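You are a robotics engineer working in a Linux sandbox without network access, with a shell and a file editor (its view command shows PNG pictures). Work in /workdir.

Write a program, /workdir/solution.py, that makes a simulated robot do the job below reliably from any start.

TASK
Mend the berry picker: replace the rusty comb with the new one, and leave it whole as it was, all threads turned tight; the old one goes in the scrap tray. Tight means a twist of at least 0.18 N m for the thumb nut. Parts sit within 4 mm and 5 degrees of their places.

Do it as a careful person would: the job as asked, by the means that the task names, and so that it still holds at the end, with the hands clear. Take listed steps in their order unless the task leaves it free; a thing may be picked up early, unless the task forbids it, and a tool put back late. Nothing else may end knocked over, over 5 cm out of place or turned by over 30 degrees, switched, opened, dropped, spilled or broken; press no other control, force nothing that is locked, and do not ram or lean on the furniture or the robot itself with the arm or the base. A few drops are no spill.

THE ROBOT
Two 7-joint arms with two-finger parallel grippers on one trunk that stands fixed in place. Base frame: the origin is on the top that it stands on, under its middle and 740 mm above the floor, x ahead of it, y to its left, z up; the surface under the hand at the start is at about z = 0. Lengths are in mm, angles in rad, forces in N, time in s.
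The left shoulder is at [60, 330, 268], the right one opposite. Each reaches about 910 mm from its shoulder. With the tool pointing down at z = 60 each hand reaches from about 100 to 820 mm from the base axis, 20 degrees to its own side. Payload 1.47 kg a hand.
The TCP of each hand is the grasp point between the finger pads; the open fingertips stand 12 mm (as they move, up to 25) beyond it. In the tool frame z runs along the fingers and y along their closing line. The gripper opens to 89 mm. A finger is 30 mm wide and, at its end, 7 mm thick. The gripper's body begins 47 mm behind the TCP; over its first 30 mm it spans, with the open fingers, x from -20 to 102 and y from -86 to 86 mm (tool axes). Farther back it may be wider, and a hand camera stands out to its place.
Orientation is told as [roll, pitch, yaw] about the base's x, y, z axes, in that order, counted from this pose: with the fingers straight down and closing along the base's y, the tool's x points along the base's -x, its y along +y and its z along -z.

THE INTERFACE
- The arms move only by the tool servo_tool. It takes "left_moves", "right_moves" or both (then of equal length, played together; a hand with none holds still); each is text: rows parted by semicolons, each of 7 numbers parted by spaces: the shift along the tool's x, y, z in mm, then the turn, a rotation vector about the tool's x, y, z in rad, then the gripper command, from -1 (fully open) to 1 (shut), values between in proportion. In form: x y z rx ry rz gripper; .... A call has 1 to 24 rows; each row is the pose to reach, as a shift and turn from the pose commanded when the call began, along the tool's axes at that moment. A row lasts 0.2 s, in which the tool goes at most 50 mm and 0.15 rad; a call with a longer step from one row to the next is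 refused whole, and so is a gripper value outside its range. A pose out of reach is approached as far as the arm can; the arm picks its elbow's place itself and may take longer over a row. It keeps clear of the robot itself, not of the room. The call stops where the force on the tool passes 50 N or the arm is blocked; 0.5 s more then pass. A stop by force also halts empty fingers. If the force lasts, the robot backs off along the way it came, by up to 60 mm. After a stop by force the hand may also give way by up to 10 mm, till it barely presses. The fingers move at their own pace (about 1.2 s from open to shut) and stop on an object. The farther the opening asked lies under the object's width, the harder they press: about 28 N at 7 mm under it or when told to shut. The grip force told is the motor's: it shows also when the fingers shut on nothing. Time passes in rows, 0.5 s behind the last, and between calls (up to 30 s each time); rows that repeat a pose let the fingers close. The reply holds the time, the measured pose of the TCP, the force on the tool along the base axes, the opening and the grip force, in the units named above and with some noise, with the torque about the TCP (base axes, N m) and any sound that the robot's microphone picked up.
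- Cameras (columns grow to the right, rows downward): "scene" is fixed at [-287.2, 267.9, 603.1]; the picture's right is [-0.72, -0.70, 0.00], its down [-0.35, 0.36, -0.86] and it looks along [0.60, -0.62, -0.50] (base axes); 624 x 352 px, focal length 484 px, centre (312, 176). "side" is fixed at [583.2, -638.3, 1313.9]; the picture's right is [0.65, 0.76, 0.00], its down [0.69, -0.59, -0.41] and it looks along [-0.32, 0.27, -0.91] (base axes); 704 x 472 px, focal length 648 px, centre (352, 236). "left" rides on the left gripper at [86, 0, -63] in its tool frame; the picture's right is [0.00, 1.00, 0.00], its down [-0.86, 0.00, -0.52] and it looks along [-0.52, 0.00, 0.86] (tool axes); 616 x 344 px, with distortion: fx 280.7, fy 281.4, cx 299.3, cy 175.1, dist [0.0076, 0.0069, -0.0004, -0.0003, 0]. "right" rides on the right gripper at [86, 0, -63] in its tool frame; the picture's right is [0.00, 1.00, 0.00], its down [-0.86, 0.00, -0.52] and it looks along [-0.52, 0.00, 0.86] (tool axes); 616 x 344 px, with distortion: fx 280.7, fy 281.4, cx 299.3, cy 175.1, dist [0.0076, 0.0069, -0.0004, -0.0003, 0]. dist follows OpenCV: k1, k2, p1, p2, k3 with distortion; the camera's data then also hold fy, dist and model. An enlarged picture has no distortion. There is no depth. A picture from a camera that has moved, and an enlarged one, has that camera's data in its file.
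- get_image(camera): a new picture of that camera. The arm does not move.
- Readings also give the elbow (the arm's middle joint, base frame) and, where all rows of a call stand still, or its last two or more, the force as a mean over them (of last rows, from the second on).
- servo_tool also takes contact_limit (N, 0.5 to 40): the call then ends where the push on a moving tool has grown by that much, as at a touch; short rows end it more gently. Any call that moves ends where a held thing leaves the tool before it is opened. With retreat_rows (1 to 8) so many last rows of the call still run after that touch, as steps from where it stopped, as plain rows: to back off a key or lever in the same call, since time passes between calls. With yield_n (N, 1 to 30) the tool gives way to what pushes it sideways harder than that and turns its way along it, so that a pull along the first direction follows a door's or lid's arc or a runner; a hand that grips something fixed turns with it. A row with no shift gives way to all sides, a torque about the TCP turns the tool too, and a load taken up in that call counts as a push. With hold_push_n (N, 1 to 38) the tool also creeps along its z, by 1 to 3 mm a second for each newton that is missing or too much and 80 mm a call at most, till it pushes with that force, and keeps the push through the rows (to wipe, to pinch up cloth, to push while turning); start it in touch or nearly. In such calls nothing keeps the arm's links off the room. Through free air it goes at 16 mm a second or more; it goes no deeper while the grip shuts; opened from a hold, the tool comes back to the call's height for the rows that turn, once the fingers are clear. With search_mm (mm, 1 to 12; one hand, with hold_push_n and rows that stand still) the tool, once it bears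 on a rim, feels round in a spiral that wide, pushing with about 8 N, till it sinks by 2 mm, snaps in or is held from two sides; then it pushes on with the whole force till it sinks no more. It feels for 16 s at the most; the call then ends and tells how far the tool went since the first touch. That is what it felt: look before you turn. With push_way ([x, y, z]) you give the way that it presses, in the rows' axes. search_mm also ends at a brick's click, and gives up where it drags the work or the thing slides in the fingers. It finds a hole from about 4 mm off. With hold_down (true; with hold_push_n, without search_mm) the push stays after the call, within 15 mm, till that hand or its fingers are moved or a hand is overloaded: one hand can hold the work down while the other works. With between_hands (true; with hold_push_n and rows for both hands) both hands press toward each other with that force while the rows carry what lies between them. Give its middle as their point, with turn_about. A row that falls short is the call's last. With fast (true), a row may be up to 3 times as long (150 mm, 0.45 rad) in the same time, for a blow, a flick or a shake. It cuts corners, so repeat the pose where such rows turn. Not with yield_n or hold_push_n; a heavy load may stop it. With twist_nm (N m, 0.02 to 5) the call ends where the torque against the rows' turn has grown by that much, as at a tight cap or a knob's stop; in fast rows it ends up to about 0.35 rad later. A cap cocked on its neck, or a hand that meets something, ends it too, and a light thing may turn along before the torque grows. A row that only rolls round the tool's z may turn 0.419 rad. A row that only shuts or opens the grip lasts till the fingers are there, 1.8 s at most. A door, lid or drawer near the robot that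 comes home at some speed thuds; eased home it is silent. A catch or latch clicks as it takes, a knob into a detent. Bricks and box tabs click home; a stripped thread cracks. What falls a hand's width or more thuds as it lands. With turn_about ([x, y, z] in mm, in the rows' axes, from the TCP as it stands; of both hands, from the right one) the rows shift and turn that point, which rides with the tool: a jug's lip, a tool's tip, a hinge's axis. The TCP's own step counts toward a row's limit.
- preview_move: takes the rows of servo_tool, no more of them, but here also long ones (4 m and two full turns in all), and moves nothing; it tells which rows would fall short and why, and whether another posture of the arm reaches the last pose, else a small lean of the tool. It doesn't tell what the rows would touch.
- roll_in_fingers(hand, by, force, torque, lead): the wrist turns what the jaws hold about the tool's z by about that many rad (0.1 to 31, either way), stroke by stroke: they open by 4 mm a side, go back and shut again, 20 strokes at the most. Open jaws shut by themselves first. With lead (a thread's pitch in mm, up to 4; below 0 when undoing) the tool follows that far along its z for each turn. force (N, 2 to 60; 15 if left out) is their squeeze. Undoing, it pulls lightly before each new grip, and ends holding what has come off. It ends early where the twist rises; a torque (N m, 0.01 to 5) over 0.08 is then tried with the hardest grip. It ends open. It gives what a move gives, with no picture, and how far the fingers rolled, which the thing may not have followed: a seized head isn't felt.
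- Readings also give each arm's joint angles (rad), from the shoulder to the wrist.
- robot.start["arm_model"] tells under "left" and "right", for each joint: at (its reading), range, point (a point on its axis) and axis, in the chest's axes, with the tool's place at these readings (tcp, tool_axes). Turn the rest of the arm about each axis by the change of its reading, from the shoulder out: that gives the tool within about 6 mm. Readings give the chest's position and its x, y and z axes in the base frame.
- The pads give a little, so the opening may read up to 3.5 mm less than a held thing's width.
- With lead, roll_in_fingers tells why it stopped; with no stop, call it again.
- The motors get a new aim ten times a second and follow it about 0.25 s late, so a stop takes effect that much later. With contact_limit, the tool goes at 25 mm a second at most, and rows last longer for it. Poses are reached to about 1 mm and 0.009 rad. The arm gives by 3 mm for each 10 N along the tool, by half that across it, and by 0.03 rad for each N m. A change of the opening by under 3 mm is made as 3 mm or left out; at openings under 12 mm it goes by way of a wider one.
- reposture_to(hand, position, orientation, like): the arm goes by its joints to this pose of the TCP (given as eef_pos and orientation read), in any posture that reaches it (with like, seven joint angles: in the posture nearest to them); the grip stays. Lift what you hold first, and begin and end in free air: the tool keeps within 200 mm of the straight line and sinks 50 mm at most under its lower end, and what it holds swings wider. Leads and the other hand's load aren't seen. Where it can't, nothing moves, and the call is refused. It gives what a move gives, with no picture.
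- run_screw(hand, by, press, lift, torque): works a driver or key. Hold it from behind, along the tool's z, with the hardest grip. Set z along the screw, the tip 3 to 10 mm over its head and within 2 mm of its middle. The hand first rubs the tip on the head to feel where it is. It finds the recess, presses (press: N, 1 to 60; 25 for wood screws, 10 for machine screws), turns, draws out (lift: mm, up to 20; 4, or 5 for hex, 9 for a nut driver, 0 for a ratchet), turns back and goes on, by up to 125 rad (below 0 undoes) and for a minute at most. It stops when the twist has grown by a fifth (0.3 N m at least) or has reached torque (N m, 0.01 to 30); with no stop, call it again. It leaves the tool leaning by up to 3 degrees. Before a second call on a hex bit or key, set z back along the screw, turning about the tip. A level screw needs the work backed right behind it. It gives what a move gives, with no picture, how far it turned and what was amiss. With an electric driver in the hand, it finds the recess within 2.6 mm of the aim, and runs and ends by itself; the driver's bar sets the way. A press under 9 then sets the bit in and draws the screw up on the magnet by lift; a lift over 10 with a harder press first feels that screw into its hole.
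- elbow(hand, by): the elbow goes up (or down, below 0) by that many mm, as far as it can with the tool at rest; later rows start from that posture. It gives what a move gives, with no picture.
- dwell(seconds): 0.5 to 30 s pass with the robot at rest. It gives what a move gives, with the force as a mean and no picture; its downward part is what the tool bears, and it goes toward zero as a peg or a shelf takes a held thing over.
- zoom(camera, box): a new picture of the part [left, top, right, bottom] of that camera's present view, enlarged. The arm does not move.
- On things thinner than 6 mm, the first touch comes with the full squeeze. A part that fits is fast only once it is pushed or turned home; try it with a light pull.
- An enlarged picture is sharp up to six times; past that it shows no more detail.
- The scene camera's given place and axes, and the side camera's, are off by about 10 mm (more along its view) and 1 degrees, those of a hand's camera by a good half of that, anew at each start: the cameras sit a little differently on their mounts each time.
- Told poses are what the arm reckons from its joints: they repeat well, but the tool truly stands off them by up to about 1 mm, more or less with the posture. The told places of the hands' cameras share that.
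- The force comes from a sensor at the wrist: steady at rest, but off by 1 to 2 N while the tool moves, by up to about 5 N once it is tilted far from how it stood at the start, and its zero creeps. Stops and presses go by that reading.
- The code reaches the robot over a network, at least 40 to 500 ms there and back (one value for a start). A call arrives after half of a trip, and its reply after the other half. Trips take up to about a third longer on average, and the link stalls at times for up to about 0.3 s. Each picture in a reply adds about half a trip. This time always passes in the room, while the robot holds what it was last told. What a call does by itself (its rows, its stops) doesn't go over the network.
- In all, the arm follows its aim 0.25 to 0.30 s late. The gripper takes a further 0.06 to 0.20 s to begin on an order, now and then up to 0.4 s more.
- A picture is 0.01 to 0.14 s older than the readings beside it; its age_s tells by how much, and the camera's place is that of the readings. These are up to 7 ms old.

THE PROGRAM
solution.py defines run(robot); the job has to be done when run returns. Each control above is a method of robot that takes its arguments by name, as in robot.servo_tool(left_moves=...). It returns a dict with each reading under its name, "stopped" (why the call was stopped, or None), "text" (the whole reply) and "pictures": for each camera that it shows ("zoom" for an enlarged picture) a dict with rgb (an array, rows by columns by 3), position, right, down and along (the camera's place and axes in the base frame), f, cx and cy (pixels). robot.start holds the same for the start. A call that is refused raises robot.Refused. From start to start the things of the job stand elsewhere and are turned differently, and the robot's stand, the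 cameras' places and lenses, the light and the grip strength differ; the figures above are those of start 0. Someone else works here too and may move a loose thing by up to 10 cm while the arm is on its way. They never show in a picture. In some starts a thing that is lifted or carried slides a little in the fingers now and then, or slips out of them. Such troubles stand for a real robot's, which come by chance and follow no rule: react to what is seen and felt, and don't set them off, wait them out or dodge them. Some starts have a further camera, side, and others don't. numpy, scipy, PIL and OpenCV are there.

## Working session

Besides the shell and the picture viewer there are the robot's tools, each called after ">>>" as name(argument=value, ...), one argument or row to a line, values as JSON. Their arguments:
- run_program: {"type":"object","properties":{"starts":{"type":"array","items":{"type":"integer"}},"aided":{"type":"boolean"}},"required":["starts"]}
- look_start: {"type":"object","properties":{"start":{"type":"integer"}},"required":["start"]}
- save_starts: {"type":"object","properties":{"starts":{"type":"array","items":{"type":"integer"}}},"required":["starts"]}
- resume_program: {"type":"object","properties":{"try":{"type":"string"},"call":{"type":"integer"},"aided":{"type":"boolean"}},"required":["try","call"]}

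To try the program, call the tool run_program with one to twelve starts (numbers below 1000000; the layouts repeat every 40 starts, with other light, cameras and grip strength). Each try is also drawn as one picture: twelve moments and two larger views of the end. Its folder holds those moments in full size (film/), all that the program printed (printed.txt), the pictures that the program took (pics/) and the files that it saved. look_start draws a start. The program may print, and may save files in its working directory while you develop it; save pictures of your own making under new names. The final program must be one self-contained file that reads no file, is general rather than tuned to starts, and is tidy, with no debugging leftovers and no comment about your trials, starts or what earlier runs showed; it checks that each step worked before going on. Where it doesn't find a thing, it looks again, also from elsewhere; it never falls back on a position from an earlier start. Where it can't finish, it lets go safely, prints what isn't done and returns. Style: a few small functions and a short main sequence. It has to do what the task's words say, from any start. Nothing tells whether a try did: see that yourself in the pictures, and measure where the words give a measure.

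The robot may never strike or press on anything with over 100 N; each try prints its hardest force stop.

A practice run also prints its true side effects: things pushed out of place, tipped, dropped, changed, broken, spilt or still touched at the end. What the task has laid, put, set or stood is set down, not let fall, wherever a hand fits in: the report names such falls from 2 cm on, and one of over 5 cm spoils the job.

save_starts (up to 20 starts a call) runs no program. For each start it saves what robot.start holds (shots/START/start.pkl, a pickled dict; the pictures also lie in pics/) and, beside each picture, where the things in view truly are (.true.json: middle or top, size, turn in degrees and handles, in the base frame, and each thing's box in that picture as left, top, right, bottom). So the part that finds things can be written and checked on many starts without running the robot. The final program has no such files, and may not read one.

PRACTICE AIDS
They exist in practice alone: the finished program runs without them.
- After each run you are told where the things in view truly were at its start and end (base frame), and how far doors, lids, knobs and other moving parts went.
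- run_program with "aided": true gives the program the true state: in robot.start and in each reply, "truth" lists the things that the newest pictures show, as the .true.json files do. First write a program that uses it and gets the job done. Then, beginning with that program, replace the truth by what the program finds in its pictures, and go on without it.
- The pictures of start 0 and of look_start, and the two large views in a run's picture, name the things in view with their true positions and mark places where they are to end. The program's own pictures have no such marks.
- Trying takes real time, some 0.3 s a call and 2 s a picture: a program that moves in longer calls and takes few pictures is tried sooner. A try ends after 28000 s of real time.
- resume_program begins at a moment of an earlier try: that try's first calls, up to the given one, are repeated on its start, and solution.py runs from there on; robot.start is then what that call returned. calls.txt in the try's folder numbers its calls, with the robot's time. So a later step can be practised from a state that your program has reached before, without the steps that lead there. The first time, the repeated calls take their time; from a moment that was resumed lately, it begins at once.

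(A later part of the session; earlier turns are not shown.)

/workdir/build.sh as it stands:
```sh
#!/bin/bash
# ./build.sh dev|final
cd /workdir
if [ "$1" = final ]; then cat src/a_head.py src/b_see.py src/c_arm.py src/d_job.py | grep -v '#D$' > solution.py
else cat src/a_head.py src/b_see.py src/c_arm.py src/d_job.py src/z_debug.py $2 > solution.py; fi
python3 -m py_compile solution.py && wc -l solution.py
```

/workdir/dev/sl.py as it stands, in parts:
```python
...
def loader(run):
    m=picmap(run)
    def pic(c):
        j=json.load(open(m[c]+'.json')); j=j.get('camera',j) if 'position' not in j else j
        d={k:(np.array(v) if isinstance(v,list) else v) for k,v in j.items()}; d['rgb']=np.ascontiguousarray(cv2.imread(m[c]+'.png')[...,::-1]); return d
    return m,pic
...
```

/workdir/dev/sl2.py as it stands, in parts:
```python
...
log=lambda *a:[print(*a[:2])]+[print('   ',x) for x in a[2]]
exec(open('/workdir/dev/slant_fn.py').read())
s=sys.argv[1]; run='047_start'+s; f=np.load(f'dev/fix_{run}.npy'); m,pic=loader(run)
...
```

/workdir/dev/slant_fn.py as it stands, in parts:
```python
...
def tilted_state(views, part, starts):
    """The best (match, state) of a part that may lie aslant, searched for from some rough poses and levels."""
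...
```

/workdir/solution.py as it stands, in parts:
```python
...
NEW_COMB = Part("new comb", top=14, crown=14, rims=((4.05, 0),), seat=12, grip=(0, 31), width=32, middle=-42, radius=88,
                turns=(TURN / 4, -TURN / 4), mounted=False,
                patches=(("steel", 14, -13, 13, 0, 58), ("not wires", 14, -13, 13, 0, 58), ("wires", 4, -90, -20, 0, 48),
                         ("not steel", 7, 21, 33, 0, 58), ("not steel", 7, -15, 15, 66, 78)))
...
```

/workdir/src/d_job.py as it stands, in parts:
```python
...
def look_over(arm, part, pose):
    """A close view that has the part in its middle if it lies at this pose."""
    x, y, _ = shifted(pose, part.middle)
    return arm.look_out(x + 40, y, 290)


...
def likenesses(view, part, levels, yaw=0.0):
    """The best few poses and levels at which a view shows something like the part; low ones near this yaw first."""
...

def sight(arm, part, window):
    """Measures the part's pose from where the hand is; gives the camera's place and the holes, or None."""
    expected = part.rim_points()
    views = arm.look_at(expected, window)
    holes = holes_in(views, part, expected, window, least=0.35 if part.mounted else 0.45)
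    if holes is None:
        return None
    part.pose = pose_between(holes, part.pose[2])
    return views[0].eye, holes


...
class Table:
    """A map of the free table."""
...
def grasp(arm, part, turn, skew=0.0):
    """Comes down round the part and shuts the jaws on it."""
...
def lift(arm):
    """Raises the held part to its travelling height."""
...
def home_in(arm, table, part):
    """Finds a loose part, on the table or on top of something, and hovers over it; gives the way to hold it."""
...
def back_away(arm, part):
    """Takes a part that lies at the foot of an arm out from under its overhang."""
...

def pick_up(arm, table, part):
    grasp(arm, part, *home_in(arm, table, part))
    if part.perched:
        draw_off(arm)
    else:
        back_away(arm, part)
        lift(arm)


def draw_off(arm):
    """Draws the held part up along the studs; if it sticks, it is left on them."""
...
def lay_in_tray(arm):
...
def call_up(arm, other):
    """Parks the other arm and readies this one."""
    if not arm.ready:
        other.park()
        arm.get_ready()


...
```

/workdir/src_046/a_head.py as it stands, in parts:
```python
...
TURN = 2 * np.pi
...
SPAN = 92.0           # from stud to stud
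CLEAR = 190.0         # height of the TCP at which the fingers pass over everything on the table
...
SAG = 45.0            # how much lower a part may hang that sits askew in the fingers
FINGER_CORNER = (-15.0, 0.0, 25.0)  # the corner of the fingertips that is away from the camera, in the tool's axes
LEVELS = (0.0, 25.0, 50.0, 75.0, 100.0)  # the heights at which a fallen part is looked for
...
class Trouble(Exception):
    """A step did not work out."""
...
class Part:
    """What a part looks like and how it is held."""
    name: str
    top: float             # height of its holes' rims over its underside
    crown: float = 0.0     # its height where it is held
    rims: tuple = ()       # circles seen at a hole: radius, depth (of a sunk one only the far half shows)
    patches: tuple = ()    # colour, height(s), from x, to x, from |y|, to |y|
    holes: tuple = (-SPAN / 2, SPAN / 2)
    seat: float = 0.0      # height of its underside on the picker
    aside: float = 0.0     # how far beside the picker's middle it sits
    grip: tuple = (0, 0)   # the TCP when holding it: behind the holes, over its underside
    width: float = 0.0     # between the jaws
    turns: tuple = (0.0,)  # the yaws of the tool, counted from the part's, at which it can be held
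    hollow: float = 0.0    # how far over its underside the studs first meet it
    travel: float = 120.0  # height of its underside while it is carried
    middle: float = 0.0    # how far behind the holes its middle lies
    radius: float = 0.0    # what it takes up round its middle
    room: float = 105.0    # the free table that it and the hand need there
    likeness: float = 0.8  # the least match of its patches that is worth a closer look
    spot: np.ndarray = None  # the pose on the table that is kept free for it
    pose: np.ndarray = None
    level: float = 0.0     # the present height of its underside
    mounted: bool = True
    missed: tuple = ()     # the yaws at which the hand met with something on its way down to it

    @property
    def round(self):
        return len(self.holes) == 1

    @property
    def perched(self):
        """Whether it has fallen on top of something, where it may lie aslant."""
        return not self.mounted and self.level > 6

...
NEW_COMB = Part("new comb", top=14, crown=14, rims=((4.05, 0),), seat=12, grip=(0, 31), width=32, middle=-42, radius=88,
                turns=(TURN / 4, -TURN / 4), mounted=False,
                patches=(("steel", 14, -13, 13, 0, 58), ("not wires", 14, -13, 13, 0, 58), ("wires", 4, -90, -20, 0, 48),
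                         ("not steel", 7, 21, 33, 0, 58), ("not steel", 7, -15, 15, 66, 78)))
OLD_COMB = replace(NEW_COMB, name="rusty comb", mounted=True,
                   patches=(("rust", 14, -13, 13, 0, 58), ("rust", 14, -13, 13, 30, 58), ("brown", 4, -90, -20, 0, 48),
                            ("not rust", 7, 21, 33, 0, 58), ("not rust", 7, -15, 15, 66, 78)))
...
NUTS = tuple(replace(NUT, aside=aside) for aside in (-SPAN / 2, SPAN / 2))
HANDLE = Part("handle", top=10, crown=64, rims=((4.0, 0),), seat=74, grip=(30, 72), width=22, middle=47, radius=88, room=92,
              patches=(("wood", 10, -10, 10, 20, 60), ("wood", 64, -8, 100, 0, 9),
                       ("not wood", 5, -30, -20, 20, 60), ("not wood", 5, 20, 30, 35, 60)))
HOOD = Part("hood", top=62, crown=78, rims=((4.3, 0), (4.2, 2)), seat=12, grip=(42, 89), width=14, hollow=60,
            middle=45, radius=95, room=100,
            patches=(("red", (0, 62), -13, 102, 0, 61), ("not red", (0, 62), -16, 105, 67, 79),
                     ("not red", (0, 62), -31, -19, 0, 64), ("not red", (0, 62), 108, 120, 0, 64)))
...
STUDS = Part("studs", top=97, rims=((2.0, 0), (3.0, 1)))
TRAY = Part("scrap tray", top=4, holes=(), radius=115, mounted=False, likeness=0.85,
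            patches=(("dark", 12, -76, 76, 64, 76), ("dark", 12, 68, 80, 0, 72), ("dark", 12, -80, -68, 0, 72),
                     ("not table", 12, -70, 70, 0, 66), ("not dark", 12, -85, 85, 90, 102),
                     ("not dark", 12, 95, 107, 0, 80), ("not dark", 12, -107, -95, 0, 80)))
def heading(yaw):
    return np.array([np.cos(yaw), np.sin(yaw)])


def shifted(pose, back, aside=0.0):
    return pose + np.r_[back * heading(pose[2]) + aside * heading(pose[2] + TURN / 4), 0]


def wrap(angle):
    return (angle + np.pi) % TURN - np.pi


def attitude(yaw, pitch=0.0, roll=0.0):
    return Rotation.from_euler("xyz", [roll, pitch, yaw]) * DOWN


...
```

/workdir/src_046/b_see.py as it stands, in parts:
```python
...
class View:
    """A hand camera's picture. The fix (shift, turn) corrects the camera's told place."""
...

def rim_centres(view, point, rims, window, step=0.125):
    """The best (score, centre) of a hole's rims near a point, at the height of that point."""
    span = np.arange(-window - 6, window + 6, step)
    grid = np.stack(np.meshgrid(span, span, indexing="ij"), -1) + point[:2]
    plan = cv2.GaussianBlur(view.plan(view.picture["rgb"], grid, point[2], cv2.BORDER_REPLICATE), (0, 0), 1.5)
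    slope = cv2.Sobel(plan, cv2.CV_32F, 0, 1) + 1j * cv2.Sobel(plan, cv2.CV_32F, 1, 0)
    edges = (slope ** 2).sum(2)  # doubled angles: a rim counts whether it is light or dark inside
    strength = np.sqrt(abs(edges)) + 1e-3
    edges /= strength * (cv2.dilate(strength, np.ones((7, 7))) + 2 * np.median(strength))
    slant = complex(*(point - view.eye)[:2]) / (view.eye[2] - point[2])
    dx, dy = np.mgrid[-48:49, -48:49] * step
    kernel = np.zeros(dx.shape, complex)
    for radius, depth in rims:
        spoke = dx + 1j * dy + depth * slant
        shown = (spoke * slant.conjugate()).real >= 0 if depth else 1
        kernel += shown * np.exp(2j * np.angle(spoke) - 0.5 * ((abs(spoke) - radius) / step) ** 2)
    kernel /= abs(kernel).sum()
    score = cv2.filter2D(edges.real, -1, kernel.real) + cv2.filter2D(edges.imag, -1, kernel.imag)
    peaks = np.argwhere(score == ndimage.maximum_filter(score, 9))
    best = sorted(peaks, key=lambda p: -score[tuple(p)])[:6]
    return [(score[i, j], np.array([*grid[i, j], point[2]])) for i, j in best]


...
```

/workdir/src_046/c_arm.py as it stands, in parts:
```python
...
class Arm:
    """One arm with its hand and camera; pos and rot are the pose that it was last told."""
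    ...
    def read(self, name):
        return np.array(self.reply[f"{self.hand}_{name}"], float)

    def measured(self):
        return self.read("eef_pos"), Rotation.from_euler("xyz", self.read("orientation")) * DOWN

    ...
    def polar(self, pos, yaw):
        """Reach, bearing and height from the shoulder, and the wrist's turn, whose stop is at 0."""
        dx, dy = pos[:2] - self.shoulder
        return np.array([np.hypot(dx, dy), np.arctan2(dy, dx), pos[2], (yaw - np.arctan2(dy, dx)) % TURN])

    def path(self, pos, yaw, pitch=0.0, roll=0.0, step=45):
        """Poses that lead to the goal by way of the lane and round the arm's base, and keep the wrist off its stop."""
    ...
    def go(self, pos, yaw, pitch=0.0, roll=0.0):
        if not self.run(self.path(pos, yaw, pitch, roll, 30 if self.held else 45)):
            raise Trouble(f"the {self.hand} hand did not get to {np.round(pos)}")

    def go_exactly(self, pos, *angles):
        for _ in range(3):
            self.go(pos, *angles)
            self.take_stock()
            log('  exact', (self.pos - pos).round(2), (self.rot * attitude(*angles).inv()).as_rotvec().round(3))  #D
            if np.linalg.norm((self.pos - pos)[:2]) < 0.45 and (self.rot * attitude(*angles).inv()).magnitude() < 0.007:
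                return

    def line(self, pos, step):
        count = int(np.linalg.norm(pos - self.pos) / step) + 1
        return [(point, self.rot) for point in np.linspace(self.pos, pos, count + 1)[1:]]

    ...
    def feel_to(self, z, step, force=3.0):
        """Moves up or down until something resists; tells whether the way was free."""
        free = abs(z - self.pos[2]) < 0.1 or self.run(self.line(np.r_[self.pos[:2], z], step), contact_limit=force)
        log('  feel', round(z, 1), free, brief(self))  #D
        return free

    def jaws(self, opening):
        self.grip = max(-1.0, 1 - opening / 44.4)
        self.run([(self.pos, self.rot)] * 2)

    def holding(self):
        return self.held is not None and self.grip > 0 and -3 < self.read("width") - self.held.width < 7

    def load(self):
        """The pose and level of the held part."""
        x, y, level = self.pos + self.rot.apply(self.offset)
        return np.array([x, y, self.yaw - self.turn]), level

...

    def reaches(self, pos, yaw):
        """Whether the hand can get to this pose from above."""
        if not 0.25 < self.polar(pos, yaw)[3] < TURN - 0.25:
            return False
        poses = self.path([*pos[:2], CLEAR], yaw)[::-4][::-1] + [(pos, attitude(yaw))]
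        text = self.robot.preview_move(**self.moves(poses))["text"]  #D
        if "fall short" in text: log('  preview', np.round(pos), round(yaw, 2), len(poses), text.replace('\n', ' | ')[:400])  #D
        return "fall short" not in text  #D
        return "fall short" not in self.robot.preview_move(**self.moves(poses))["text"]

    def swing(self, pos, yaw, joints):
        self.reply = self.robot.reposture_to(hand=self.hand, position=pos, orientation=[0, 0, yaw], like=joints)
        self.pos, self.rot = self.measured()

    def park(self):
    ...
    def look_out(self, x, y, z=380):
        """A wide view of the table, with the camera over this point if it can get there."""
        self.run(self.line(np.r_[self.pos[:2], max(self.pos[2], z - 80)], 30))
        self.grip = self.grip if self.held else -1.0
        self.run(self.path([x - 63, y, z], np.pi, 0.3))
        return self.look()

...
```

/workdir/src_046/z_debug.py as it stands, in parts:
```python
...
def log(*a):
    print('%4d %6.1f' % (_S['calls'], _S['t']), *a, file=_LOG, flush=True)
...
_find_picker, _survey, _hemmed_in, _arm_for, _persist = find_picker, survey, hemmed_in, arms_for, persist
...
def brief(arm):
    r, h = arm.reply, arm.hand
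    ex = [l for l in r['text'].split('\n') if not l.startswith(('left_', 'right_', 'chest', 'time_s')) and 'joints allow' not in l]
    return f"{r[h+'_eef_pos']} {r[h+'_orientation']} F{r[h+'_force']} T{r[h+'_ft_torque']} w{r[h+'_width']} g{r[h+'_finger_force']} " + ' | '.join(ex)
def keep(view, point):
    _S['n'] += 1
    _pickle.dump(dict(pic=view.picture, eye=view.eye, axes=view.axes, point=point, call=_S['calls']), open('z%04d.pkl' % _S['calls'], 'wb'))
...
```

View /workdir/dev/m.png

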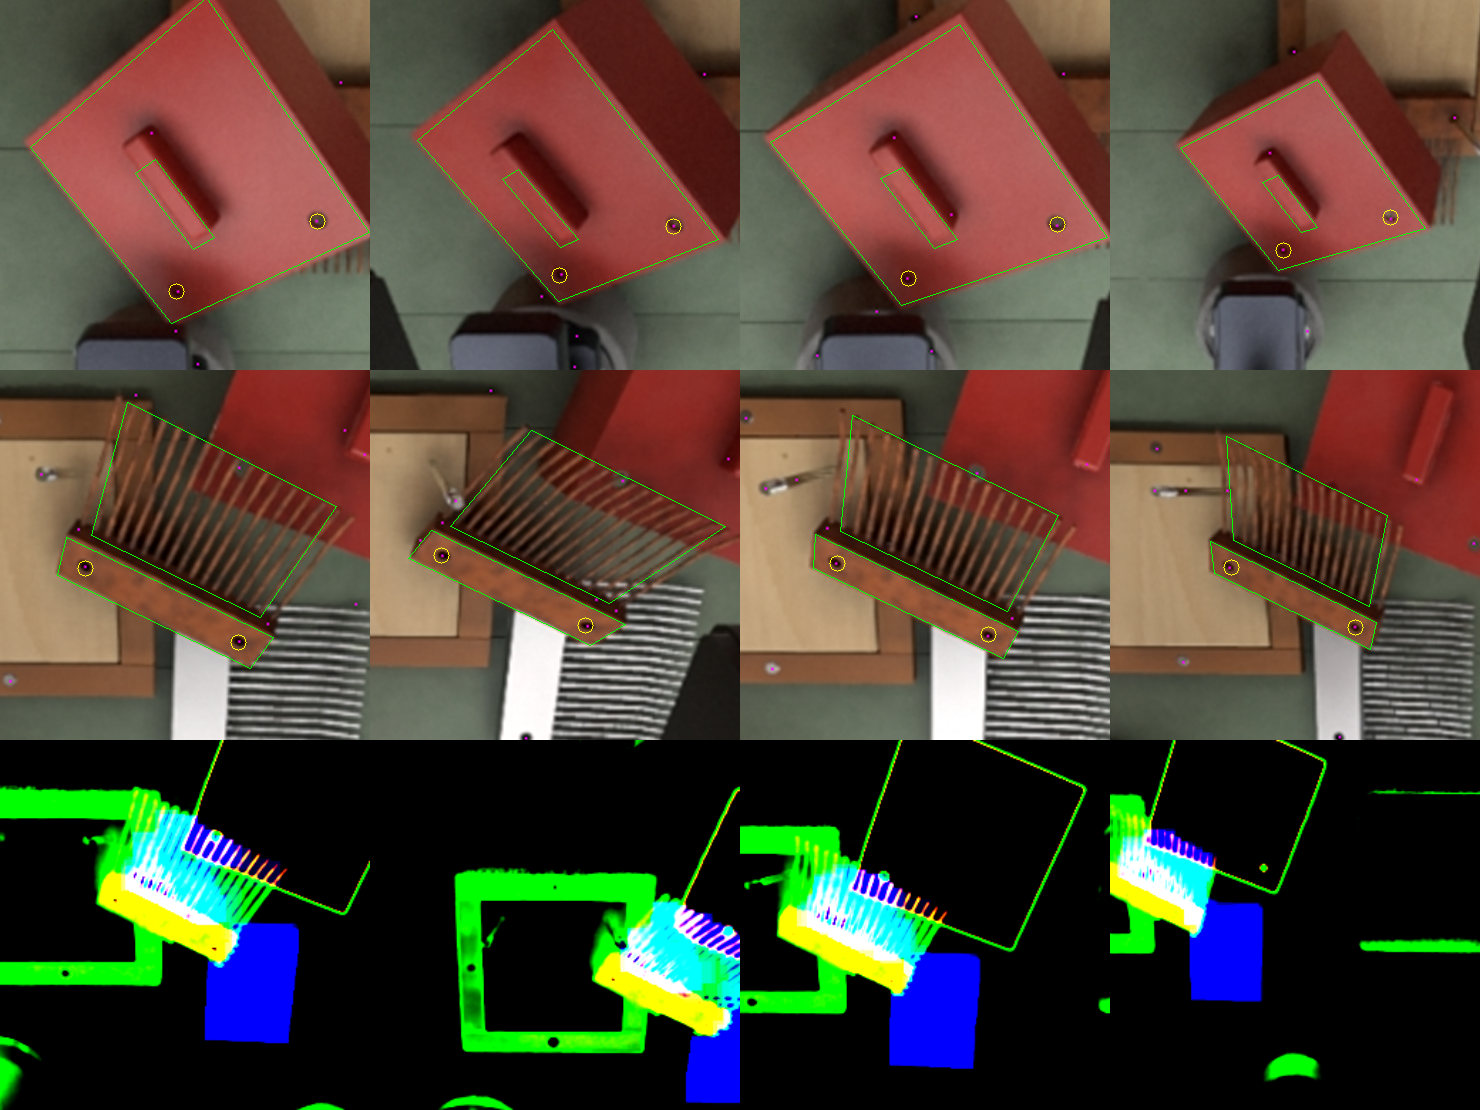

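```bash
cd /workdir && cp -r src src_047 && python3 - <<'EOF'
def sub(p,a,b):
    t=open(p).read(); assert t.count(a)==1,(p,a,t.count(a)); open(p,'w').write(t.replace(a,b))
A,B,C,D=('src/'+n for n in ('a_head.py','b_see.py','c_arm.py','d_job.py'))
sub(A,"    holes: tuple = (-SPAN / 2, SPAN / 2)\n","    ends: tuple = ()       # further patches, which tell its tilt\n    holes: tuple = (-SPAN / 2, SPAN / 2)\n")
sub(A,"on its way down to it\n","on its way down to it\n    fumbles: int = 0       # how often running it could not be picked up\n")
sub(A,"turns=(TURN / 4, -TURN / 4), mounted=False,\n","turns=(TURN / 4, -TURN / 4), mounted=False,\n                ends=((\"wires\", 4, -95, -80, 0, 44), (\"not wires\", 4, -122, -110, 0, 44)),\n")
sub(B,"def rim_centres(",open('dev/slant_fn.py').read()+"\n\ndef rim_centres(")
sub(C,'''    def reaches(self, pos, yaw):''','''    def reaches(self, pos, yaw, *tilts):''')
sub(C,"self.path([*pos[:2], CLEAR], yaw)[::-4][::-1] + [(pos, attitude(yaw))]","self.path([*pos[:2], CLEAR], yaw, *tilts)[::-4][::-1] + [(pos, attitude(yaw, *tilts))]")
sub(C,'''        self.reply = self.robot.reposture_to(hand=self.hand, position=pos, orientation=[0, 0, yaw], like=joints)
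        self.pos, self.rot = self.measured()
''','''        """Goes by its joints to a pose; where it finds no way, it comes nearer, turns the wrist and tries from there."""
        for wrist in (np.pi, 1.5, 4.8, np.pi):
            try:
                self.reply = self.robot.reposture_to(hand=self.hand, position=pos, orientation=[0, 0, yaw], like=joints)
                self.pos, self.rot = self.measured()
                return
            except self.robot.Refused:
                log('  refused', self.read('joint angles'), brief(self))  #D
                nearer = 0.7 * self.pos + 0.3 * np.array(pos)
                self.run(self.path(nearer, self.polar(nearer, 0)[1] + wrist))
        raise Trouble(f"the {self.hand} arm finds no way to change its posture")
''')
sub(D,'''def sight(arm, part, window):''','''def find_aslant(arm, part):
    """Looks from several sides at a fallen part. If it lies aslant, gives the point between its holes and its tilt."""
    view = look_over(arm, part, part.pose)
    starts = likenesses(view, part, LEVELS, part.pose[2])
    if not starts:
        return None
    x, y, _ = shifted(starts[0][0], part.middle)
    views = [view] + [arm.look_out(x + dx, y + dy, 290) for dx, dy in ((50, 80), (100, 0), (50, -80))]
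    match, state = tilted_state(views, part, starts)
    if match < 0.75:
        return None
    part.pose, part.level = state[[0, 1, 5]], max(state[2] - part.top, 0)
    tilt = Rotation.from_euler("xyz", state[3:]) * Rotation.from_euler("z", -state[5])
    return (state[:3], tilt) if tilt.magnitude() > 0.15 else None


def sight(arm, part, window):''')
sub(D,'''def pick_up(arm, table, part):
    grasp(arm, part, *home_in(arm, table, part))
    if part.perched:
        draw_off(arm)
    else:
        back_away(arm, part)
        lift(arm)
''','''def way_aslant(arm, part, place, tilt):
    """The turn, TCP and angles of the grip in reach that leans most nearly as the part does, or None."""
    contact = place + tilt.apply([*part.grip[0] * heading(part.pose[2]), part.grip[1] - part.top - 20])
    turns = sorted(part.turns, key=lambda turn: sum(abs(wrap(part.pose[2] + turn - yaw)) < 0.8 for yaw in part.missed))
    for share, skew, turn in itertools.product((1, 0.85, 0.7, 0.5), (0, 0.2, -0.2), turns):
        lean = Rotation.from_rotvec(share * tilt.as_rotvec())
        angles = (lean * Rotation.from_euler("z", part.pose[2] + turn + skew)).as_euler("xyz")[::-1]
        if arm.reaches(contact + lean.apply([0, 0, 20]), *angles):
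            log('  way aslant', share, skew, turn, angles)  #D
            return turn, contact + lean.apply([0, 0, 20]), angles
    return None


def take_aslant(arm, part, turn, pos, angles):
    """Comes in along the part's slant, lifts it off what it leans on and sets the hand upright."""
    inward = attitude(*angles).apply([0, 0, 1])
    hover = pos - 40 * inward
    arm.jaws(part.width + 16)
    arm.go_exactly(np.r_[hover[:2], max(hover[2], CLEAR)], *angles)
    if arm.feel_to(hover[2], 4):
        arm.run(arm.line(pos + 6 * inward, 2), contact_limit=3)
    short = (pos - arm.pos) @ inward
    log('  aslant', short, brief(arm))  #D
    if short < 12:
        arm.jaws(0)
        arm.held, arm.turn, arm.askew = part, turn, False
        arm.offset = attitude(turn).inv().apply([-part.grip[0], 0, -part.grip[1] - short])
        log('  grasp', part.name, brief(arm))  #D
        if arm.holding() and any(arm.feel_to(part.travel + SAG + arm.offset[2], 4, 8) for _ in range(2)):
            arm.go(arm.pos, arm.yaw)
            return lift(arm)
        arm.feel_to(pos[2], 2)
        arm.held = None
        arm.jaws(part.width + 16)
        arm.run(arm.line(hover, 10))
    part.missed += (angles[0],)
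    raise Trouble(f"the {part.name} lies aslant and could not be lifted")


def pick_up(arm, table, part):
    """Picks up a loose part; after a failure it mostly looks first whether the part lies aslant."""
    slant = part.fumbles % 3 and not part.round and part.pose is not None and find_aslant(arm, part)
    way = slant and way_aslant(arm, part, *slant)
    part.fumbles += 1
    if way:
        take_aslant(arm, part, *way)
    else:
        grasp(arm, part, *home_in(arm, table, part))
        if part.perched:
            draw_off(arm)
        else:
            back_away(arm, part)
            lift(arm)
    part.fumbles = 0
''')
EOF
cat > dev/mk.py <<'EOF'
from sl import *
import pickle
for s in (248,250):
    run=f'047_start{s}'; m,pic=loader(run); f=np.load(f'dev/fix_{run}.npy')
    pickle.dump(dict(fix=f,room=Table([View(pic(c),f) for c in (37,41,45)]).room),open(f'dev/st{s}.pkl','wb'))
EOF
python3 dev/mk.py
cat > dev/res47.py <<'EOF'
def _run(robot):
    r = robot.dwell(seconds=0.5)
    robot.start = {**robot.start, **r, "pictures": {h: robot.get_image(camera=h)["pictures"][h] for h in ("left", "right")}}
    robot.start.setdefault("arm_model", {"left": {"point": [[60, 330, 0]]}, "right": {"point": [[60, -330, 0]]}})
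    left, right = Arm(robot, "left"), Arm(robot, "right")
    log(left.shoulder, left.pos, right.pos)
    if left.pos[1] > 500 and right.pos[1] < -500:
        log(left.read('joint angles'), right.read('joint angles'))
        left.ready = True
        call_up(right, left); log('ok', left.read('joint angles'), right.read('joint angles'))
        return
    s, arm, other = (248, left, right) if right.pos[1] < -600 else (250, right, left)
    d = _pickle.load(open(f'/workdir/dev/st{s}.pkl', 'rb'))
    table = Table.__new__(Table); table.room, table.taken = d['room'], []
    arm.fix, arm.ready = d['fix'], True
    if s == 248:
        STUDS.pose = np.array([169., -99, 0])
        for p, xy in zip((HANDLE, *NUTS), ((357, -30, .52), (308, 156, 0), (322, 93, 0))): p.pose, p.mounted = np.array(xy, float), False
        HOOD.pose, HOOD.level, HOOD.mounted, HOOD.fumbles, HOOD.spot = np.array([114., -60, .52]), 20., False, 1, np.array([150., 85, .26])
        _persist(remove, arm, other, table, HOOD)
    else:
        STUDS.pose = np.array([310., 250, np.pi]); TRAY.pose = np.array([269., -143, 0])
        for p, xy in zip((HOOD, HANDLE, *NUTS), ((300, 76, -.38), (413, -228, -1.13), (370, -379, 0), (330, -333, 0))): p.pose, p.mounted = np.array(xy, float), False
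        OLD_COMB.pose, OLD_COMB.level, OLD_COMB.mounted, OLD_COMB.fumbles = np.array([243., 156, 2.62]), 20., False, 1
        _persist(scrap, arm, other, table, OLD_COMB)
    print("step done")
_CAP = 130
EOF
./build.sh dev dev/res47.py
```

```text
1454 solution.py
```

>>> resume_program(
  try="047_start248",
  call=197,
)

```text
start 248: the program ran to its end; ended at 567 s after 48 calls; force stops 0; side effects: none; picture: runs/048_start248/film.png
truly, at the start (base frame, mm): new comb middle [218.0, -264.0, 7.0], turned 166.0 degrees; picker hood middle [215.0, -100.0, 51.0], turned -90.0 degrees; picker handle middle [217.0, -100.0, 106.0], turned -90.0 degrees; thumb nut middle [170.0, -54.0, 92.0], turned -90.0 degrees; thumb nut middle [170.0, -146.0, 92.0], turned -90.0 degrees; rusty comb middle [128.0, -100.0, 19.0], turned -90.0 degrees; scrap tray top [95.0, -514.0, 4.0], turned -123.0 degrees; picker leaflet middle [445.0, -312.0, 133.0], turned -82.0 degrees; picker sole middle [215.0, -100.0, 49.0], turned -90.0 degrees; berry punnet middle [570.0, -700.0, 35.0], turned -90.0 degrees; scrap tray middle [95.0, -514.0, 11.0], turned -123.0 degrees
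truly, at the end (base frame, mm): new comb middle [218.0, -264.0, 7.0], turned 166.0 degrees; picker hood middle [194.0, 95.0, 39.0], turned -75.0 degrees; picker handle middle [398.0, -6.0, 32.0], turned -60.0 degrees; thumb nut middle [308.0, 156.0, 9.0], turned 65.0 degrees; thumb nut middle [322.0, 93.0, 9.0], turned 26.0 degrees; rusty comb middle [127.0, -99.0, 16.0], turned -90.0 degrees; scrap tray top [95.0, -514.0, 4.0], turned -123.0 degrees; picker sole middle [214.0, -99.0, 49.0], turned -90.0 degrees; berry punnet middle [570.0, 200.0, 35.0], turned -90.0 degrees
step done
```

>>> resume_program(
  try="047_start255",
  call=197,
)

```text
start 255: the program ran to its end; ended at 505 s after 8 calls; force stops 0; side effects: none; picture: runs/049_start255/film.png
truly, at the start (base frame, mm): new comb middle [294.0, -286.0, 7.0], turned -100.0 degrees; picker hood middle [215.0, -100.0, 51.0], turned -90.0 degrees; picker handle middle [217.0, -100.0, 106.0], turned -90.0 degrees; thumb nut middle [170.0, -54.0, 92.0], turned -90.0 degrees; thumb nut middle [170.0, -146.0, 92.0], turned -90.0 degrees; rusty comb middle [128.0, -100.0, 19.0], turned -90.0 degrees; scrap tray top [299.0, -480.0, 4.0], turned -112.0 degrees; scrap tray middle [299.0, -480.0, 11.0], turned -112.0 degrees; picker leaflet middle [534.0, -265.0, 133.0], turned -87.0 degrees; picker sole middle [215.0, -100.0, 49.0], turned -90.0 degrees; berry punnet middle [570.0, -700.0, 35.0], turned -90.0 degrees; berry punnet middle [570.0, 200.0, 35.0], turned -90.0 degrees
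truly, at the end (base frame, mm): new comb middle [294.0, -286.0, 7.0], turned -100.0 degrees; picker hood middle [193.0, 94.0, 39.0], turned -75.0 degrees; picker handle middle [379.0, 39.0, 32.0], turned -57.0 degrees; thumb nut middle [372.0, 161.0, 9.0], turned -8.0 degrees; thumb nut middle [313.0, 145.0, 9.0], turned -23.0 degrees; rusty comb middle [127.0, -99.0, 17.0], turned -90.0 degrees; scrap tray top [299.0, -480.0, 4.0], turned -112.0 degrees; little birch middle [275.0, 915.0, 56.0], turned -90.0 degrees; picker leaflet middle [534.0, -265.0, 133.0], turned -87.0 degrees; little birch middle [275.0, 990.0, 56.0], turned -90.0 degrees; pole stand middle [275.0, 910.0, 12.0], turned -90.0 degrees; picker sole middle [214.0, -99.0, 49.0], turned -90.0 degrees; short crossbar middle [173.0, 960.0, 7.0], turned -90.0 degrees
```

```bash
cd /workdir; for d in $(ls -d runs/04[89]*); do echo == $d; cut -c1-330 $d/log.txt; done
```

```text
== runs/048_start248
   3  483.5 [ 60. 330.] [189.8 -97.9 289.9] [ 314.8 -837.   419.8]
   7  487.4   lookout hood [(0.96, [114.0, -60.0, 0.52], 50.0), (0.94, [117.0, -60.0, 0.52], 75.0), (0.96, [126.0, -3.0, 5.37], 50.0), (0.96, [180.0, -75.0, 2.23], 50.0)]
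  19  507.7   tilted hood [(0.848, [103.19, -50.76, 85.11, -0.45, 0.01, 0.63]), (0.848, [103.2, -50.76, 85.11, -0.45, 0.01, 0.63]), (0.848, [103.19, -50.76, 85.11, -0.45, 0.01, 0.63]), (0.848, [103.19, -50.76, 85.1, -0.45, 0.01, 0.63]), (0.709, [122.39, -13.28, 79.55, 0.33, 0.2, 4.87]), (0.709, [122.4, -13.29, 79.56, 0.33, 0.2, 
  20  507.7   way aslant 1 0 0.0 [ 0.63  0.01 -0.45]
  23  518.7   exact [-0.49  0.3  -1.  ] [ 0.   -0.01  0.  ]
  25  521.0   exact [ 0.01 -0.3  -0.1 ] [-0.  0.  0.]
  26  524.2   feel 145.1 True [120.6, -2.4, 145.3] [-0.452, 0.007, 0.63] F[0.0, -0.1, 0.2] T[0.01, 0.0, 0.02] w30.4 g0.0 
  27  529.8   stop left [131.7, -18.4, 106.3] [-0.452, 0.007, 0.63] F[-0.3, 0.8, 0.6] T[-0.03, 0.01, 0.02] w30.4 g0.2 stopped in row 23 (left hand): the force on the tool changed by as much as was asked; the commanded pose now lies on the row's line, as far along as the tool got
  28  531.0   aslant -3.550698622776627 [131.7, -18.3, 106.3] [-0.452, 0.007, 0.63] F[-0.3, 0.4, 0.7] T[0.0, 0.01, 0.03] w30.4 g0.1 
  29  532.7   grasp hood [131.6, -18.6, 106.7] [-0.452, 0.005, 0.628] F[-0.9, -1.0, 1.8] T[0.07, -0.1, 0.02] w14.1 g27.8 
  31  541.6   feel 250.4 True [131.9, -17.5, 250.0] [-0.452, 0.009, 0.63] F[0.0, -0.3, -1.1] T[0.09, 0.05, 0.03] w14.1 g28.0 
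  37  546.6   holes hood 0.55 [[0.54, 0.28], [0.59, 0.25]] [[-3.12, 2.38], [-0.88, 0.25]] 88.96
  37  546.6   in hand hood [[-0.4, 1.96, 2.74], [-0.99, 1.89, 2.74]] [131.5, -17.7, 250.0] [-0.005, 0.0, 0.63] F[0.1, -0.2, -1.2] T[0.01, 0.04, 0.01] w14.1 g28.2 
  42  551.6   holes hood 0.64 [[0.59, 0.3], [0.69, 0.22]] [[-0.75, -0.12], [-0.38, -0.5]] 91.54
  42  551.6   in hand hood [[0.48, -0.25, 0.5], [0.21, -0.17, 0.5]] [190.2, 94.5, 208.3] [0.002, -0.001, 0.263] F[-0.1, -0.1, -1.4] T[0.01, 0.02, 0.02] w14.1 g27.9 
  44  559.4   feel 98.7 True [189.9, 94.1, 98.5] [0.002, -0.003, 0.265] F[-0.2, -0.1, -1.6] T[0.0, -0.01, 0.01] w14.1 g27.7 
  45  562.9   stop left [189.9, 94.0, 87.9] [0.0, 0.002, 0.264] F[-0.4, -0.1, -1.5] T[0.0, -0.03, 0.01] w14.1 g27.4 stopped in row 14 (left hand): the force on the tool changed by as much as was asked; the commanded pose now lies on the row's line, as far along as the tool got
  46  564.1   feel 82.7 False [189.8, 94.1, 87.7] [-0.002, 0.002, 0.266] F[-0.1, 0.2, -0.9] T[-0.06, -0.05, 0.03] w14.1 g28.1 
  48  567.0 == end
== runs/049_start255
   3  491.2 [ 60. 330.] [347.2 599.3 421.6] [ 314.6 -837.   420.1]
   3  491.2 [ 1.01 -0.9  -0.92  1.67 -0.76  2.   -2.92] [ 1.69 -0.53 -2.48  0.84 -0.33  1.85  1.11]
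   8  504.5 ok [ 1.69 -0.54 -2.46  0.82 -0.34  1.86  1.12] [ 0.43 -0.5  -0.    2.02 -0.    1.63  0.42]
   8  504.5 == end
```

```bash
cd /workdir && ./build.sh final && awk 'length>130' solution.py; grep -c "#D\|log(\|keep(" solution.py; python3 -m pyflakes solution.py 2>&1 | head; python3 - <<'EOF'
import glob,os,time,collections
B=collections.defaultdict(list)
for d in sorted(glob.glob('runs/0*')):
    try:
        L=open(d+'/calls.txt').read().split('\n'); L=[l for l in L if l[:1].isdigit()]
        ts=[os.path.getmtime(f) for f in glob.glob(d+'/*')+glob.glob(d+'/pics/*')]
        B[d[5:8]].append((float(L[-1].split()[1]),len(L),min(ts),max(ts)))
    except Exception as e: pass
f=lambda t:time.strftime('%H:%M',time.gmtime(t))
for k,v in list(B.items())[-22:]:
    print(k,len(v),'max sim',max(x[0] for x in v),f(min(x[2] for x in v)),f(max(x[3] for x in v)))
for k in ('046','047'): print([(int(x[0]),f(x[2]),f(x[3])) for x in B[k]])
EOF
```

```text
1304 solution.py
4
python3.13: No module named pyflakes
027 4 max sim 738.3 00:00 13:37
028 4 max sim 681.9 00:00 14:03
029 12 max sim 1761.2 00:00 14:58
030 12 max sim 5958.6 00:00 18:41
031 1 max sim 2113.7 00:00 19:41
032 1 max sim 1586.4 00:00 20:03
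033 12 max sim 1702.8 00:00 20:51
034 12 max sim 2345.2 00:00 22:15
035 12 max sim 1815.0 00:00 23:27
037 1 max sim 1898.5 00:00 00:40
038 2 max sim 606.3 00:00 01:00
039 2 max sim 326.5 00:00 01:10
040 12 max sim 1818.8 00:00 01:58
041 1 max sim 195.8 00:00 02:12
042 6 max sim 1628.1 00:00 03:18
043 1 max sim 1396.4 00:00 04:18
044 1 max sim 1452.7 00:00 04:29
045 12 max sim 1526.9 00:00 05:07
046 12 max sim 1502.7 00:00 05:55
047 12 max sim 1995.2 00:00 06:46
048 1 max sim 567.0 00:00 07:10
049 1 max sim 504.5 00:00 07:20
[(1232, '00:00', '05:48'), (1502, '00:00', '05:55'), (1246, '00:00', '05:47'), (1229, '00:00', '05:48'), (1433, '00:00', '05:51'), (1232, '00:00', '05:46'), (1379, '00:00', '05:52'), (1330, '00:00', '05:50'), (1378, '00:00', '05:52'), (1444, '00:00', '05:53'), (1298, '00:00', '05:49'), (1317, '00:00', '05:52')]
[(1420, '00:00', '06:36'), (1260, '00:00', '06:32'), (1277, '00:00', '06:33'), (1712, '00:00', '06:42'), (1773, '00:00', '06:43'), (1995, '00:00', '06:46'), (1356, '00:00', '06:35'), (1346, '00:00', '06:35'), (1325, '00:00', '06:34'), (1540, '00:00', '06:35'), (492, '00:00', '06:12'), (1150, '00:00', '06:28')]
```

```bash
cd /workdir && cp solution.py final_050.py && python3 - <<'EOF'
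p='dev/res47.py'; t=open(p).read()
t=t.replace("""        _persist(scrap, arm, other, table, OLD_COMB)
""","""        _persist(scrap, arm, other, table, OLD_COMB); print("scrapped")
        NEW_COMB.pose = np.array([178., 137, np.pi / 2 - 0.03])
        pick_up(arm, table, NEW_COMB); print("new comb held", arm.holding(), arm.askew, NEW_COMB.fumbles)
""").replace("_CAP = 130","_CAP = 95")
open(p,'w').write(t)
EOF
./build.sh dev dev/res47.py
```

```text
1456 solution.py
```

>>> resume_program(
  try="047_start250",
  call=284,
)

```text
start 250: the program ran to its end; ended at 896 s after 95 calls; force stops 0; side effects: none; picture: runs/050_start250/film.png
truly, at the start (base frame, mm): new comb middle [179.0, 95.0, 7.0], turned -2.0 degrees; picker hood middle [265.0, 250.0, 51.0], turned -90.0 degrees; picker handle middle [267.0, 250.0, 106.0], turned -90.0 degrees; thumb nut middle [220.0, 296.0, 92.0], turned -90.0 degrees; thumb nut middle [220.0, 204.0, 92.0], turned -90.0 degrees; rusty comb middle [178.0, 250.0, 19.0], turned -90.0 degrees; scrap tray top [269.0, -143.0, 4.0], turned -90.0 degrees; berry punnet middle [620.0, 550.0, 35.0], turned -90.0 degrees; picker leaflet middle [553.0, 68.0, 133.0], turned -81.0 degrees; picker sole middle [265.0, 250.0, 49.0], turned -90.0 degrees; scrap tray middle [269.0, -143.0, 11.0], turned -90.0 degrees
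truly, at the end (base frame, mm): new comb middle [178.0, 95.0, 7.0], turned -2.0 degrees; picker hood middle [340.0, 59.0, 39.0], turned -111.0 degrees; picker handle middle [433.0, -270.0, 32.0], turned -155.0 degrees; thumb nut middle [370.0, -379.0, 9.0], turned -90.0 degrees; thumb nut middle [330.0, -333.0, 9.0], turned -73.0 degrees; rusty comb middle [277.0, 142.0, 53.0], turned 64.0 degrees; scrap tray top [269.0, -143.0, 4.0], turned -90.0 degrees; picker sole middle [265.0, 250.0, 49.0], turned 90.0 degrees; picker leaflet middle [553.0, 68.0, 133.0], turned -81.0 degrees; scrap tray middle [269.0, -143.0, 11.0], turned -90.0 degrees
^^^^^^^^^^^^^^^^^^^^^^^^^^^^^^^^^^^^^
  File "solution.py", line 1408, in call
    if _S['calls'] > _CAP: raise SystemError('cap')
                           ^^^^^^^^^^^^^^^^^^^^^^^^
SystemError: cap
```

```bash
cd /workdir && ./build.sh final; cut -c1-260 runs/050*/log.txt
```

```text
1304 solution.py
   3  672.4 [ 60. 330.] [315.  837.2 419.8] [328.9 249.2 289.6]
   7  677.8   lookout rusty comb [(0.91, [243.0, 156.0, 2.75], 0.0), (0.89, [249.0, 153.0, 2.62], 25.0), (0.83, [252.0, 153.0, 2.62], 50.0), (0.81, [246.0, 153.0, 5.76], 0.0)]
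  11  693.4   lookout rusty comb [(0.91, [243.0, 156.0, 2.62], 0.0), (0.9, [249.0, 153.0, 2.62], 25.0), (0.84, [252.0, 153.0, 2.62], 50.0), (0.81, [246.0, 153.0, 5.76], 0.0)]
  15  708.5   lookout rusty comb [(0.91, [243.0, 156.0, 2.62], 0.0), (0.9, [249.0, 153.0, 2.62], 25.0), (0.84, [252.0, 153.0, 2.62], 50.0), (0.81, [249.0, 147.0, 5.63], 0.0)]
  27  732.7   tilted rusty comb [(0.822, [240.82, 156.99, 31.21, 0.07, 0.65, 2.73]), (0.822, [240.82, 156.99, 31.22, 0.06, 0.65, 2.73]), (0.787, [241.76, 156.54, 33.95, 0.05, -0.4, 2.67]), (0.822, [240.82, 156.99, 31.23, 0.06, 0.65, 2.73]), (0.787, [241.76, 15
  28  732.7   preview [232. 162.  45.] -2.02 4 right hand would fall short: row 4 (row 4: the arm would meet the other arm; short by 71.0 mm and 0.0 rad; no clear posture reaches the last pose from here; it does with the tool turned by [0.105, 0.244, -0.017] r
  29  732.7   preview [232. 162.  45.] -1.86 4 right hand would fall short: row 4 (row 4: the arm would meet the other arm; short by 71.0 mm and 0.0 rad; no clear posture reaches the last pose from here; it does with the tool turned by [0.07, 0.244, -0.052] ra
  30  732.7   preview [232. 162.  45.] -2.18 4 right hand would fall short: row 4 (row 4: the arm would meet the other arm; short by 71.0 mm and 0.0 rad; no clear posture reaches the last pose from here; it does with the tool turned by [0.157, 0.209, 0.017] ra
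  31  732.7   preview [232. 162.  45.] 0.97 9 right hand would fall short: row 7, 8, 9 (row 7: the arm would meet the robot's body; short by 3.0 mm and 0.785 rad; no clear posture reaches the last pose from here; it does with the tool turned by [0.017, -0.244,
  32  732.7   way aslant 0.85 0 1.5707963267948966 [-2.01 -0.05  0.56]
  35  743.1   exact [ 0.02  0.15 -0.2 ] [0. 0. 0.]
  37  749.9   stop right [214.8, 171.4, 100.2] [0.552, -0.044, -2.007] F[-1.1, 0.5, -0.8] T[-0.08, -0.2, 0.01] w48.8 g0.0 right hand out of reach, approached as far as the arm can: row 1 (row 1: the arm would meet the other arm; short by 4.0 mm and 0.0 rad)
  38  751.3   feel 79.8 False [214.8, 171.4, 100.2] [0.552, -0.044, -2.007] F[-1.0, 0.6, -0.8] T[-0.09, -0.19, 0.0] w48.8 g0.0 
  38  751.3   aslant 57.27345008326317 [214.8, 171.4, 100.2] [0.552, -0.044, -2.007] F[-1.0, 0.6, -0.8] T[-0.09, -0.19, 0.0] w48.8 g0.0 
  38  751.3   TROUBLE the rusty comb lies aslant and could not be lifted [214.8, 171.4, 100.2] [0.552, -0.044, -2.007] F[-1.0, 0.6, -0.8] T[-0.09, -0.19, 0.0] w48.8 g0.0 
  44  759.7   on studs rusty comb [(0.9, [-67.0, -100.0, -0.52]), (0.81, [-61.0, -106.0, 2.49]), (0.78, [-22.0, -85.0, -2.49]), (0.67, [-28.0, -91.0, 0.52])]
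  48  769.1   lookout rusty comb [(0.91, [243.0, 156.0, 2.62], 0.0), (0.9, [249.0, 153.0, 2.62], 25.0), (0.83, [252.0, 153.0, 2.62], 50.0), (0.81, [246.0, 153.0, 5.76], 0.0)]
  52  784.5   lookout rusty comb [(0.91, [243.0, 156.0, 2.62], 0.0), (0.9, [249.0, 153.0, 2.62], 25.0), (0.84, [255.0, 153.0, 2.62], 50.0), (0.81, [249.0, 147.0, 5.63], 0.0)]
  56  800.9   lookout rusty comb [(0.91, [243.0, 156.0, 2.62], 0.0), (0.89, [249.0, 153.0, 2.62], 25.0), (0.84, [252.0, 153.0, 2.62], 50.0), (0.81, [246.0, 153.0, 5.76], 0.0)]
  68  828.5   tilted rusty comb [(0.819, [241.48, 157.14, 32.44, 0.06, 0.65, 2.74]), (0.819, [241.49, 157.14, 32.48, 0.06, 0.65, 2.74]), (0.783, [242.5, 156.58, 35.39, 0.04, -0.42, 2.67]), (0.819, [241.49, 157.14, 32.46, 0.06, 0.65, 2.74]), (0.783, [242.46, 15
  69  828.5   preview [232. 162.  46.] -2.01 4 right hand would fall short: row 4 (row 4: the arm would meet the other arm; short by 69.0 mm and 0.0 rad; no clear posture reaches the last pose from here; it does with the tool turned by [0.105, 0.244, -0.017] r
  70  828.5   preview [232. 162.  46.] -1.85 4 right hand would fall short: row 4 (row 4: the arm would meet the other arm; short by 69.0 mm and 0.0 rad; no clear posture reaches the last pose from here; it does with the tool turned by [0.07, 0.244, -0.052] ra
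  71  828.5   preview [232. 162.  46.] 0.97 9 right hand would fall short: row 7, 8, 9 (row 7: the arm would meet the robot's body; short by 3.0 mm and 0.768 rad; no clear posture reaches the last pose from here; it does with the tool turned by [0.017, -0.244,
  72  828.5   preview [232. 162.  46.] -2.17 4 right hand would fall short: row 4 (row 4: the arm would meet the other arm; short by 69.0 mm and 0.0 rad; no clear posture reaches the last pose from here; it does with the tool turned by [0.14, 0.209, 0.017] rad
  73  828.5   way aslant 0.85 0 1.5707963267948966 [-2.   -0.04  0.56]
  76  839.7   exact [ 0.12  0.05 -1.  ] [-0. -0. -0.]
  78  846.6   stop right [215.4, 171.0, 99.2] [0.558, -0.042, -2.007] F[-1.3, 0.4, -0.7] T[-0.07, -0.21, 0.04] w48.8 g0.1 right hand out of reach, approached as far as the arm can: row 1 (row 1: the arm would meet the other arm; short by 4.0 mm and 0.0 rad)
  79  848.0   feel 81.0 False [215.4, 171.0, 99.2] [0.558, -0.042, -2.007] F[-1.3, 0.3, -0.7] T[-0.05, -0.21, 0.04] w48.8 g0.0 
  79  848.0   aslant 55.24096598787766 [215.4, 171.0, 99.2] [0.558, -0.042, -2.007] F[-1.3, 0.3, -0.7] T[-0.05, -0.21, 0.04] w48.8 g0.0 
  79  848.0   TROUBLE the rusty comb lies aslant and could not be lifted [215.4, 171.0, 99.2] [0.558, -0.042, -2.007] F[-1.3, 0.3, -0.7] T[-0.05, -0.21, 0.04] w48.8 g0.0 
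  85  856.5   on studs rusty comb [(0.9, [-67.0, -100.0, -0.52]), (0.8, [-61.0, -106.0, 2.49]), (0.77, [-22.0, -85.0, -2.49]), (0.67, [-28.0, -91.0, 0.52])]
  89  866.1   lookout rusty comb [(0.91, [243.0, 156.0, 2.62], 0.0), (0.9, [249.0, 156.0, 2.62], 25.0), (0.84, [252.0, 153.0, 2.62], 50.0), (0.81, [249.0, 147.0, 5.63], 0.0)]
  93  882.1   lookout rusty comb [(0.91, [243.0, 156.0, 2.75], 0.0), (0.89, [249.0, 153.0, 2.62], 25.0), (0.83, [255.0, 153.0, 2.62], 50.0), (0.81, [246.0, 153.0, 5.76], 0.0)]
  94  882.1   way rusty comb 1.57 0.25
  96  895.9 Traceback (most recent call last):
  File "solution.py", line 1424, in run
    _run(_Spy(robot)); _after()
    ~~~~^^^^^^^^^^^^^
  File "solution.py", line 1452, in _run
    _persist(scrap, arm, other, table, OLD_COMB); print("scrapped")
    ~~~~~~~~^^^^^^^^^^^^^^^^^^^^^^^^^^^^^^^^^^^^
  File "solution.py", line 1270, in persist
    return step(arm, table, part)
  File "solution.py", line 1223, in scrap
    take_off(arm, table, part)
    ~~~~~~~~^^^^^^^^^^^^^^^^^^
  File "solution.py", line 1204, in take_off
    pick_up(arm, table, part)
    ~~~~~~~^^^^^^^^^^^^^^^^^^
  File "solution.py", line 878, in pick_up
    grasp(arm, part, *home_in(arm, table, part))
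                      ~~~~~~~^^^^^^^^^^^^^^^^^^
  File "solution.py", line 810, in home_in
    if close_in(arm, part, sum(way)) and not is_twin(part, part.pose):
       ~~~~~~~~^^^^^^^^^^^^^^^^^^^^^
  File "solution.py", line 612, in close_in
    arm.go([*grip_point(part, part.pose, 0)[:2], max(z, CLEAR + part.level / 2)], part.pose[2] + turn)
    ~~~~~~^^^^^^^^^^^^^^^^^^^^^^^^^^^^^^^^^^^^^^^^^^^^^^^^^^^^^^^^^^^^^^^^^^^^^^^^^^^^^^^^^^^^^^^^^^^^
  File "solution.py", line 418, in go
    if not self.run(self.path(pos, yaw, pitch, roll, 30 if self.held else 45)):
           ~~~~~~~~^^^^^^^^^^^^^^^^^^^^^^^^^^^^^^^^^^^^^^^^^^^^^^^^^^^^^^^^^^^
  File "solution.py", line 408, in run
    self.reply = self.robot.servo_tool(**self.moves(poses[i:i + 24], grips), **options)
                 ~~~~~~~~~~~~~~~~~~~~~^^^^^^^^^^^^^^^^^^^^^^^^^^^^^^^^^^^^^^^^^^^^^^^^^
  File "solution.py", line 1408, in call
    if _S['calls'] > _CAP: raise SystemError('cap')
                           ^^^^^^^^^^^^^^^^^^^^^^^^
SystemError: cap

  96  895.9 == end
```

```bash
cd /workdir && python3 - <<'EOF'
def sub(p,a,b,n=1):
    t=open(p).read(); assert t.count(a)==n,(p,a,t.count(a)); open(p,'w').write(t.replace(a,b))
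D='src/d_job.py'
sub(D,"(1, 0.85, 0.7, 0.5), (0, 0.2, -0.2)","(1, 0.85, 0.7, 0.55), (0, 0.2, -0.2)")
sub(D,"if arm.reaches(contact + lean.apply([0, 0, 20]), *angles):","if all(arm.reaches(contact + lean.apply([0, 0, 20 + back]), *angles) for back in (HOVER + 10, 0)):")
sub(D,"hover = pos - 40 * inward","hover = pos - HOVER * inward")
sub(D,"arm.jaws(part.width + 16)","arm.jaws(part.width + 13)",2)
sub('src/a_head.py',"FINGER_CORNER = (","HOVER = 25.0          # how far from its grip the hand begins to come in on a part that lies aslant\nFINGER_CORNER = (")
sub('dev/res47.py','_persist(scrap, arm, other, table, OLD_COMB); print("scrapped")','pick_up(arm, table, OLD_COMB); print("lifted", arm.holding(), arm.askew); lay_in_tray(arm); print("scrapped")')
sub('dev/res47.py','_CAP = 95','_CAP = 88')
EOF
./build.sh dev dev/res47.py
```

```text
1457 solution.py
```

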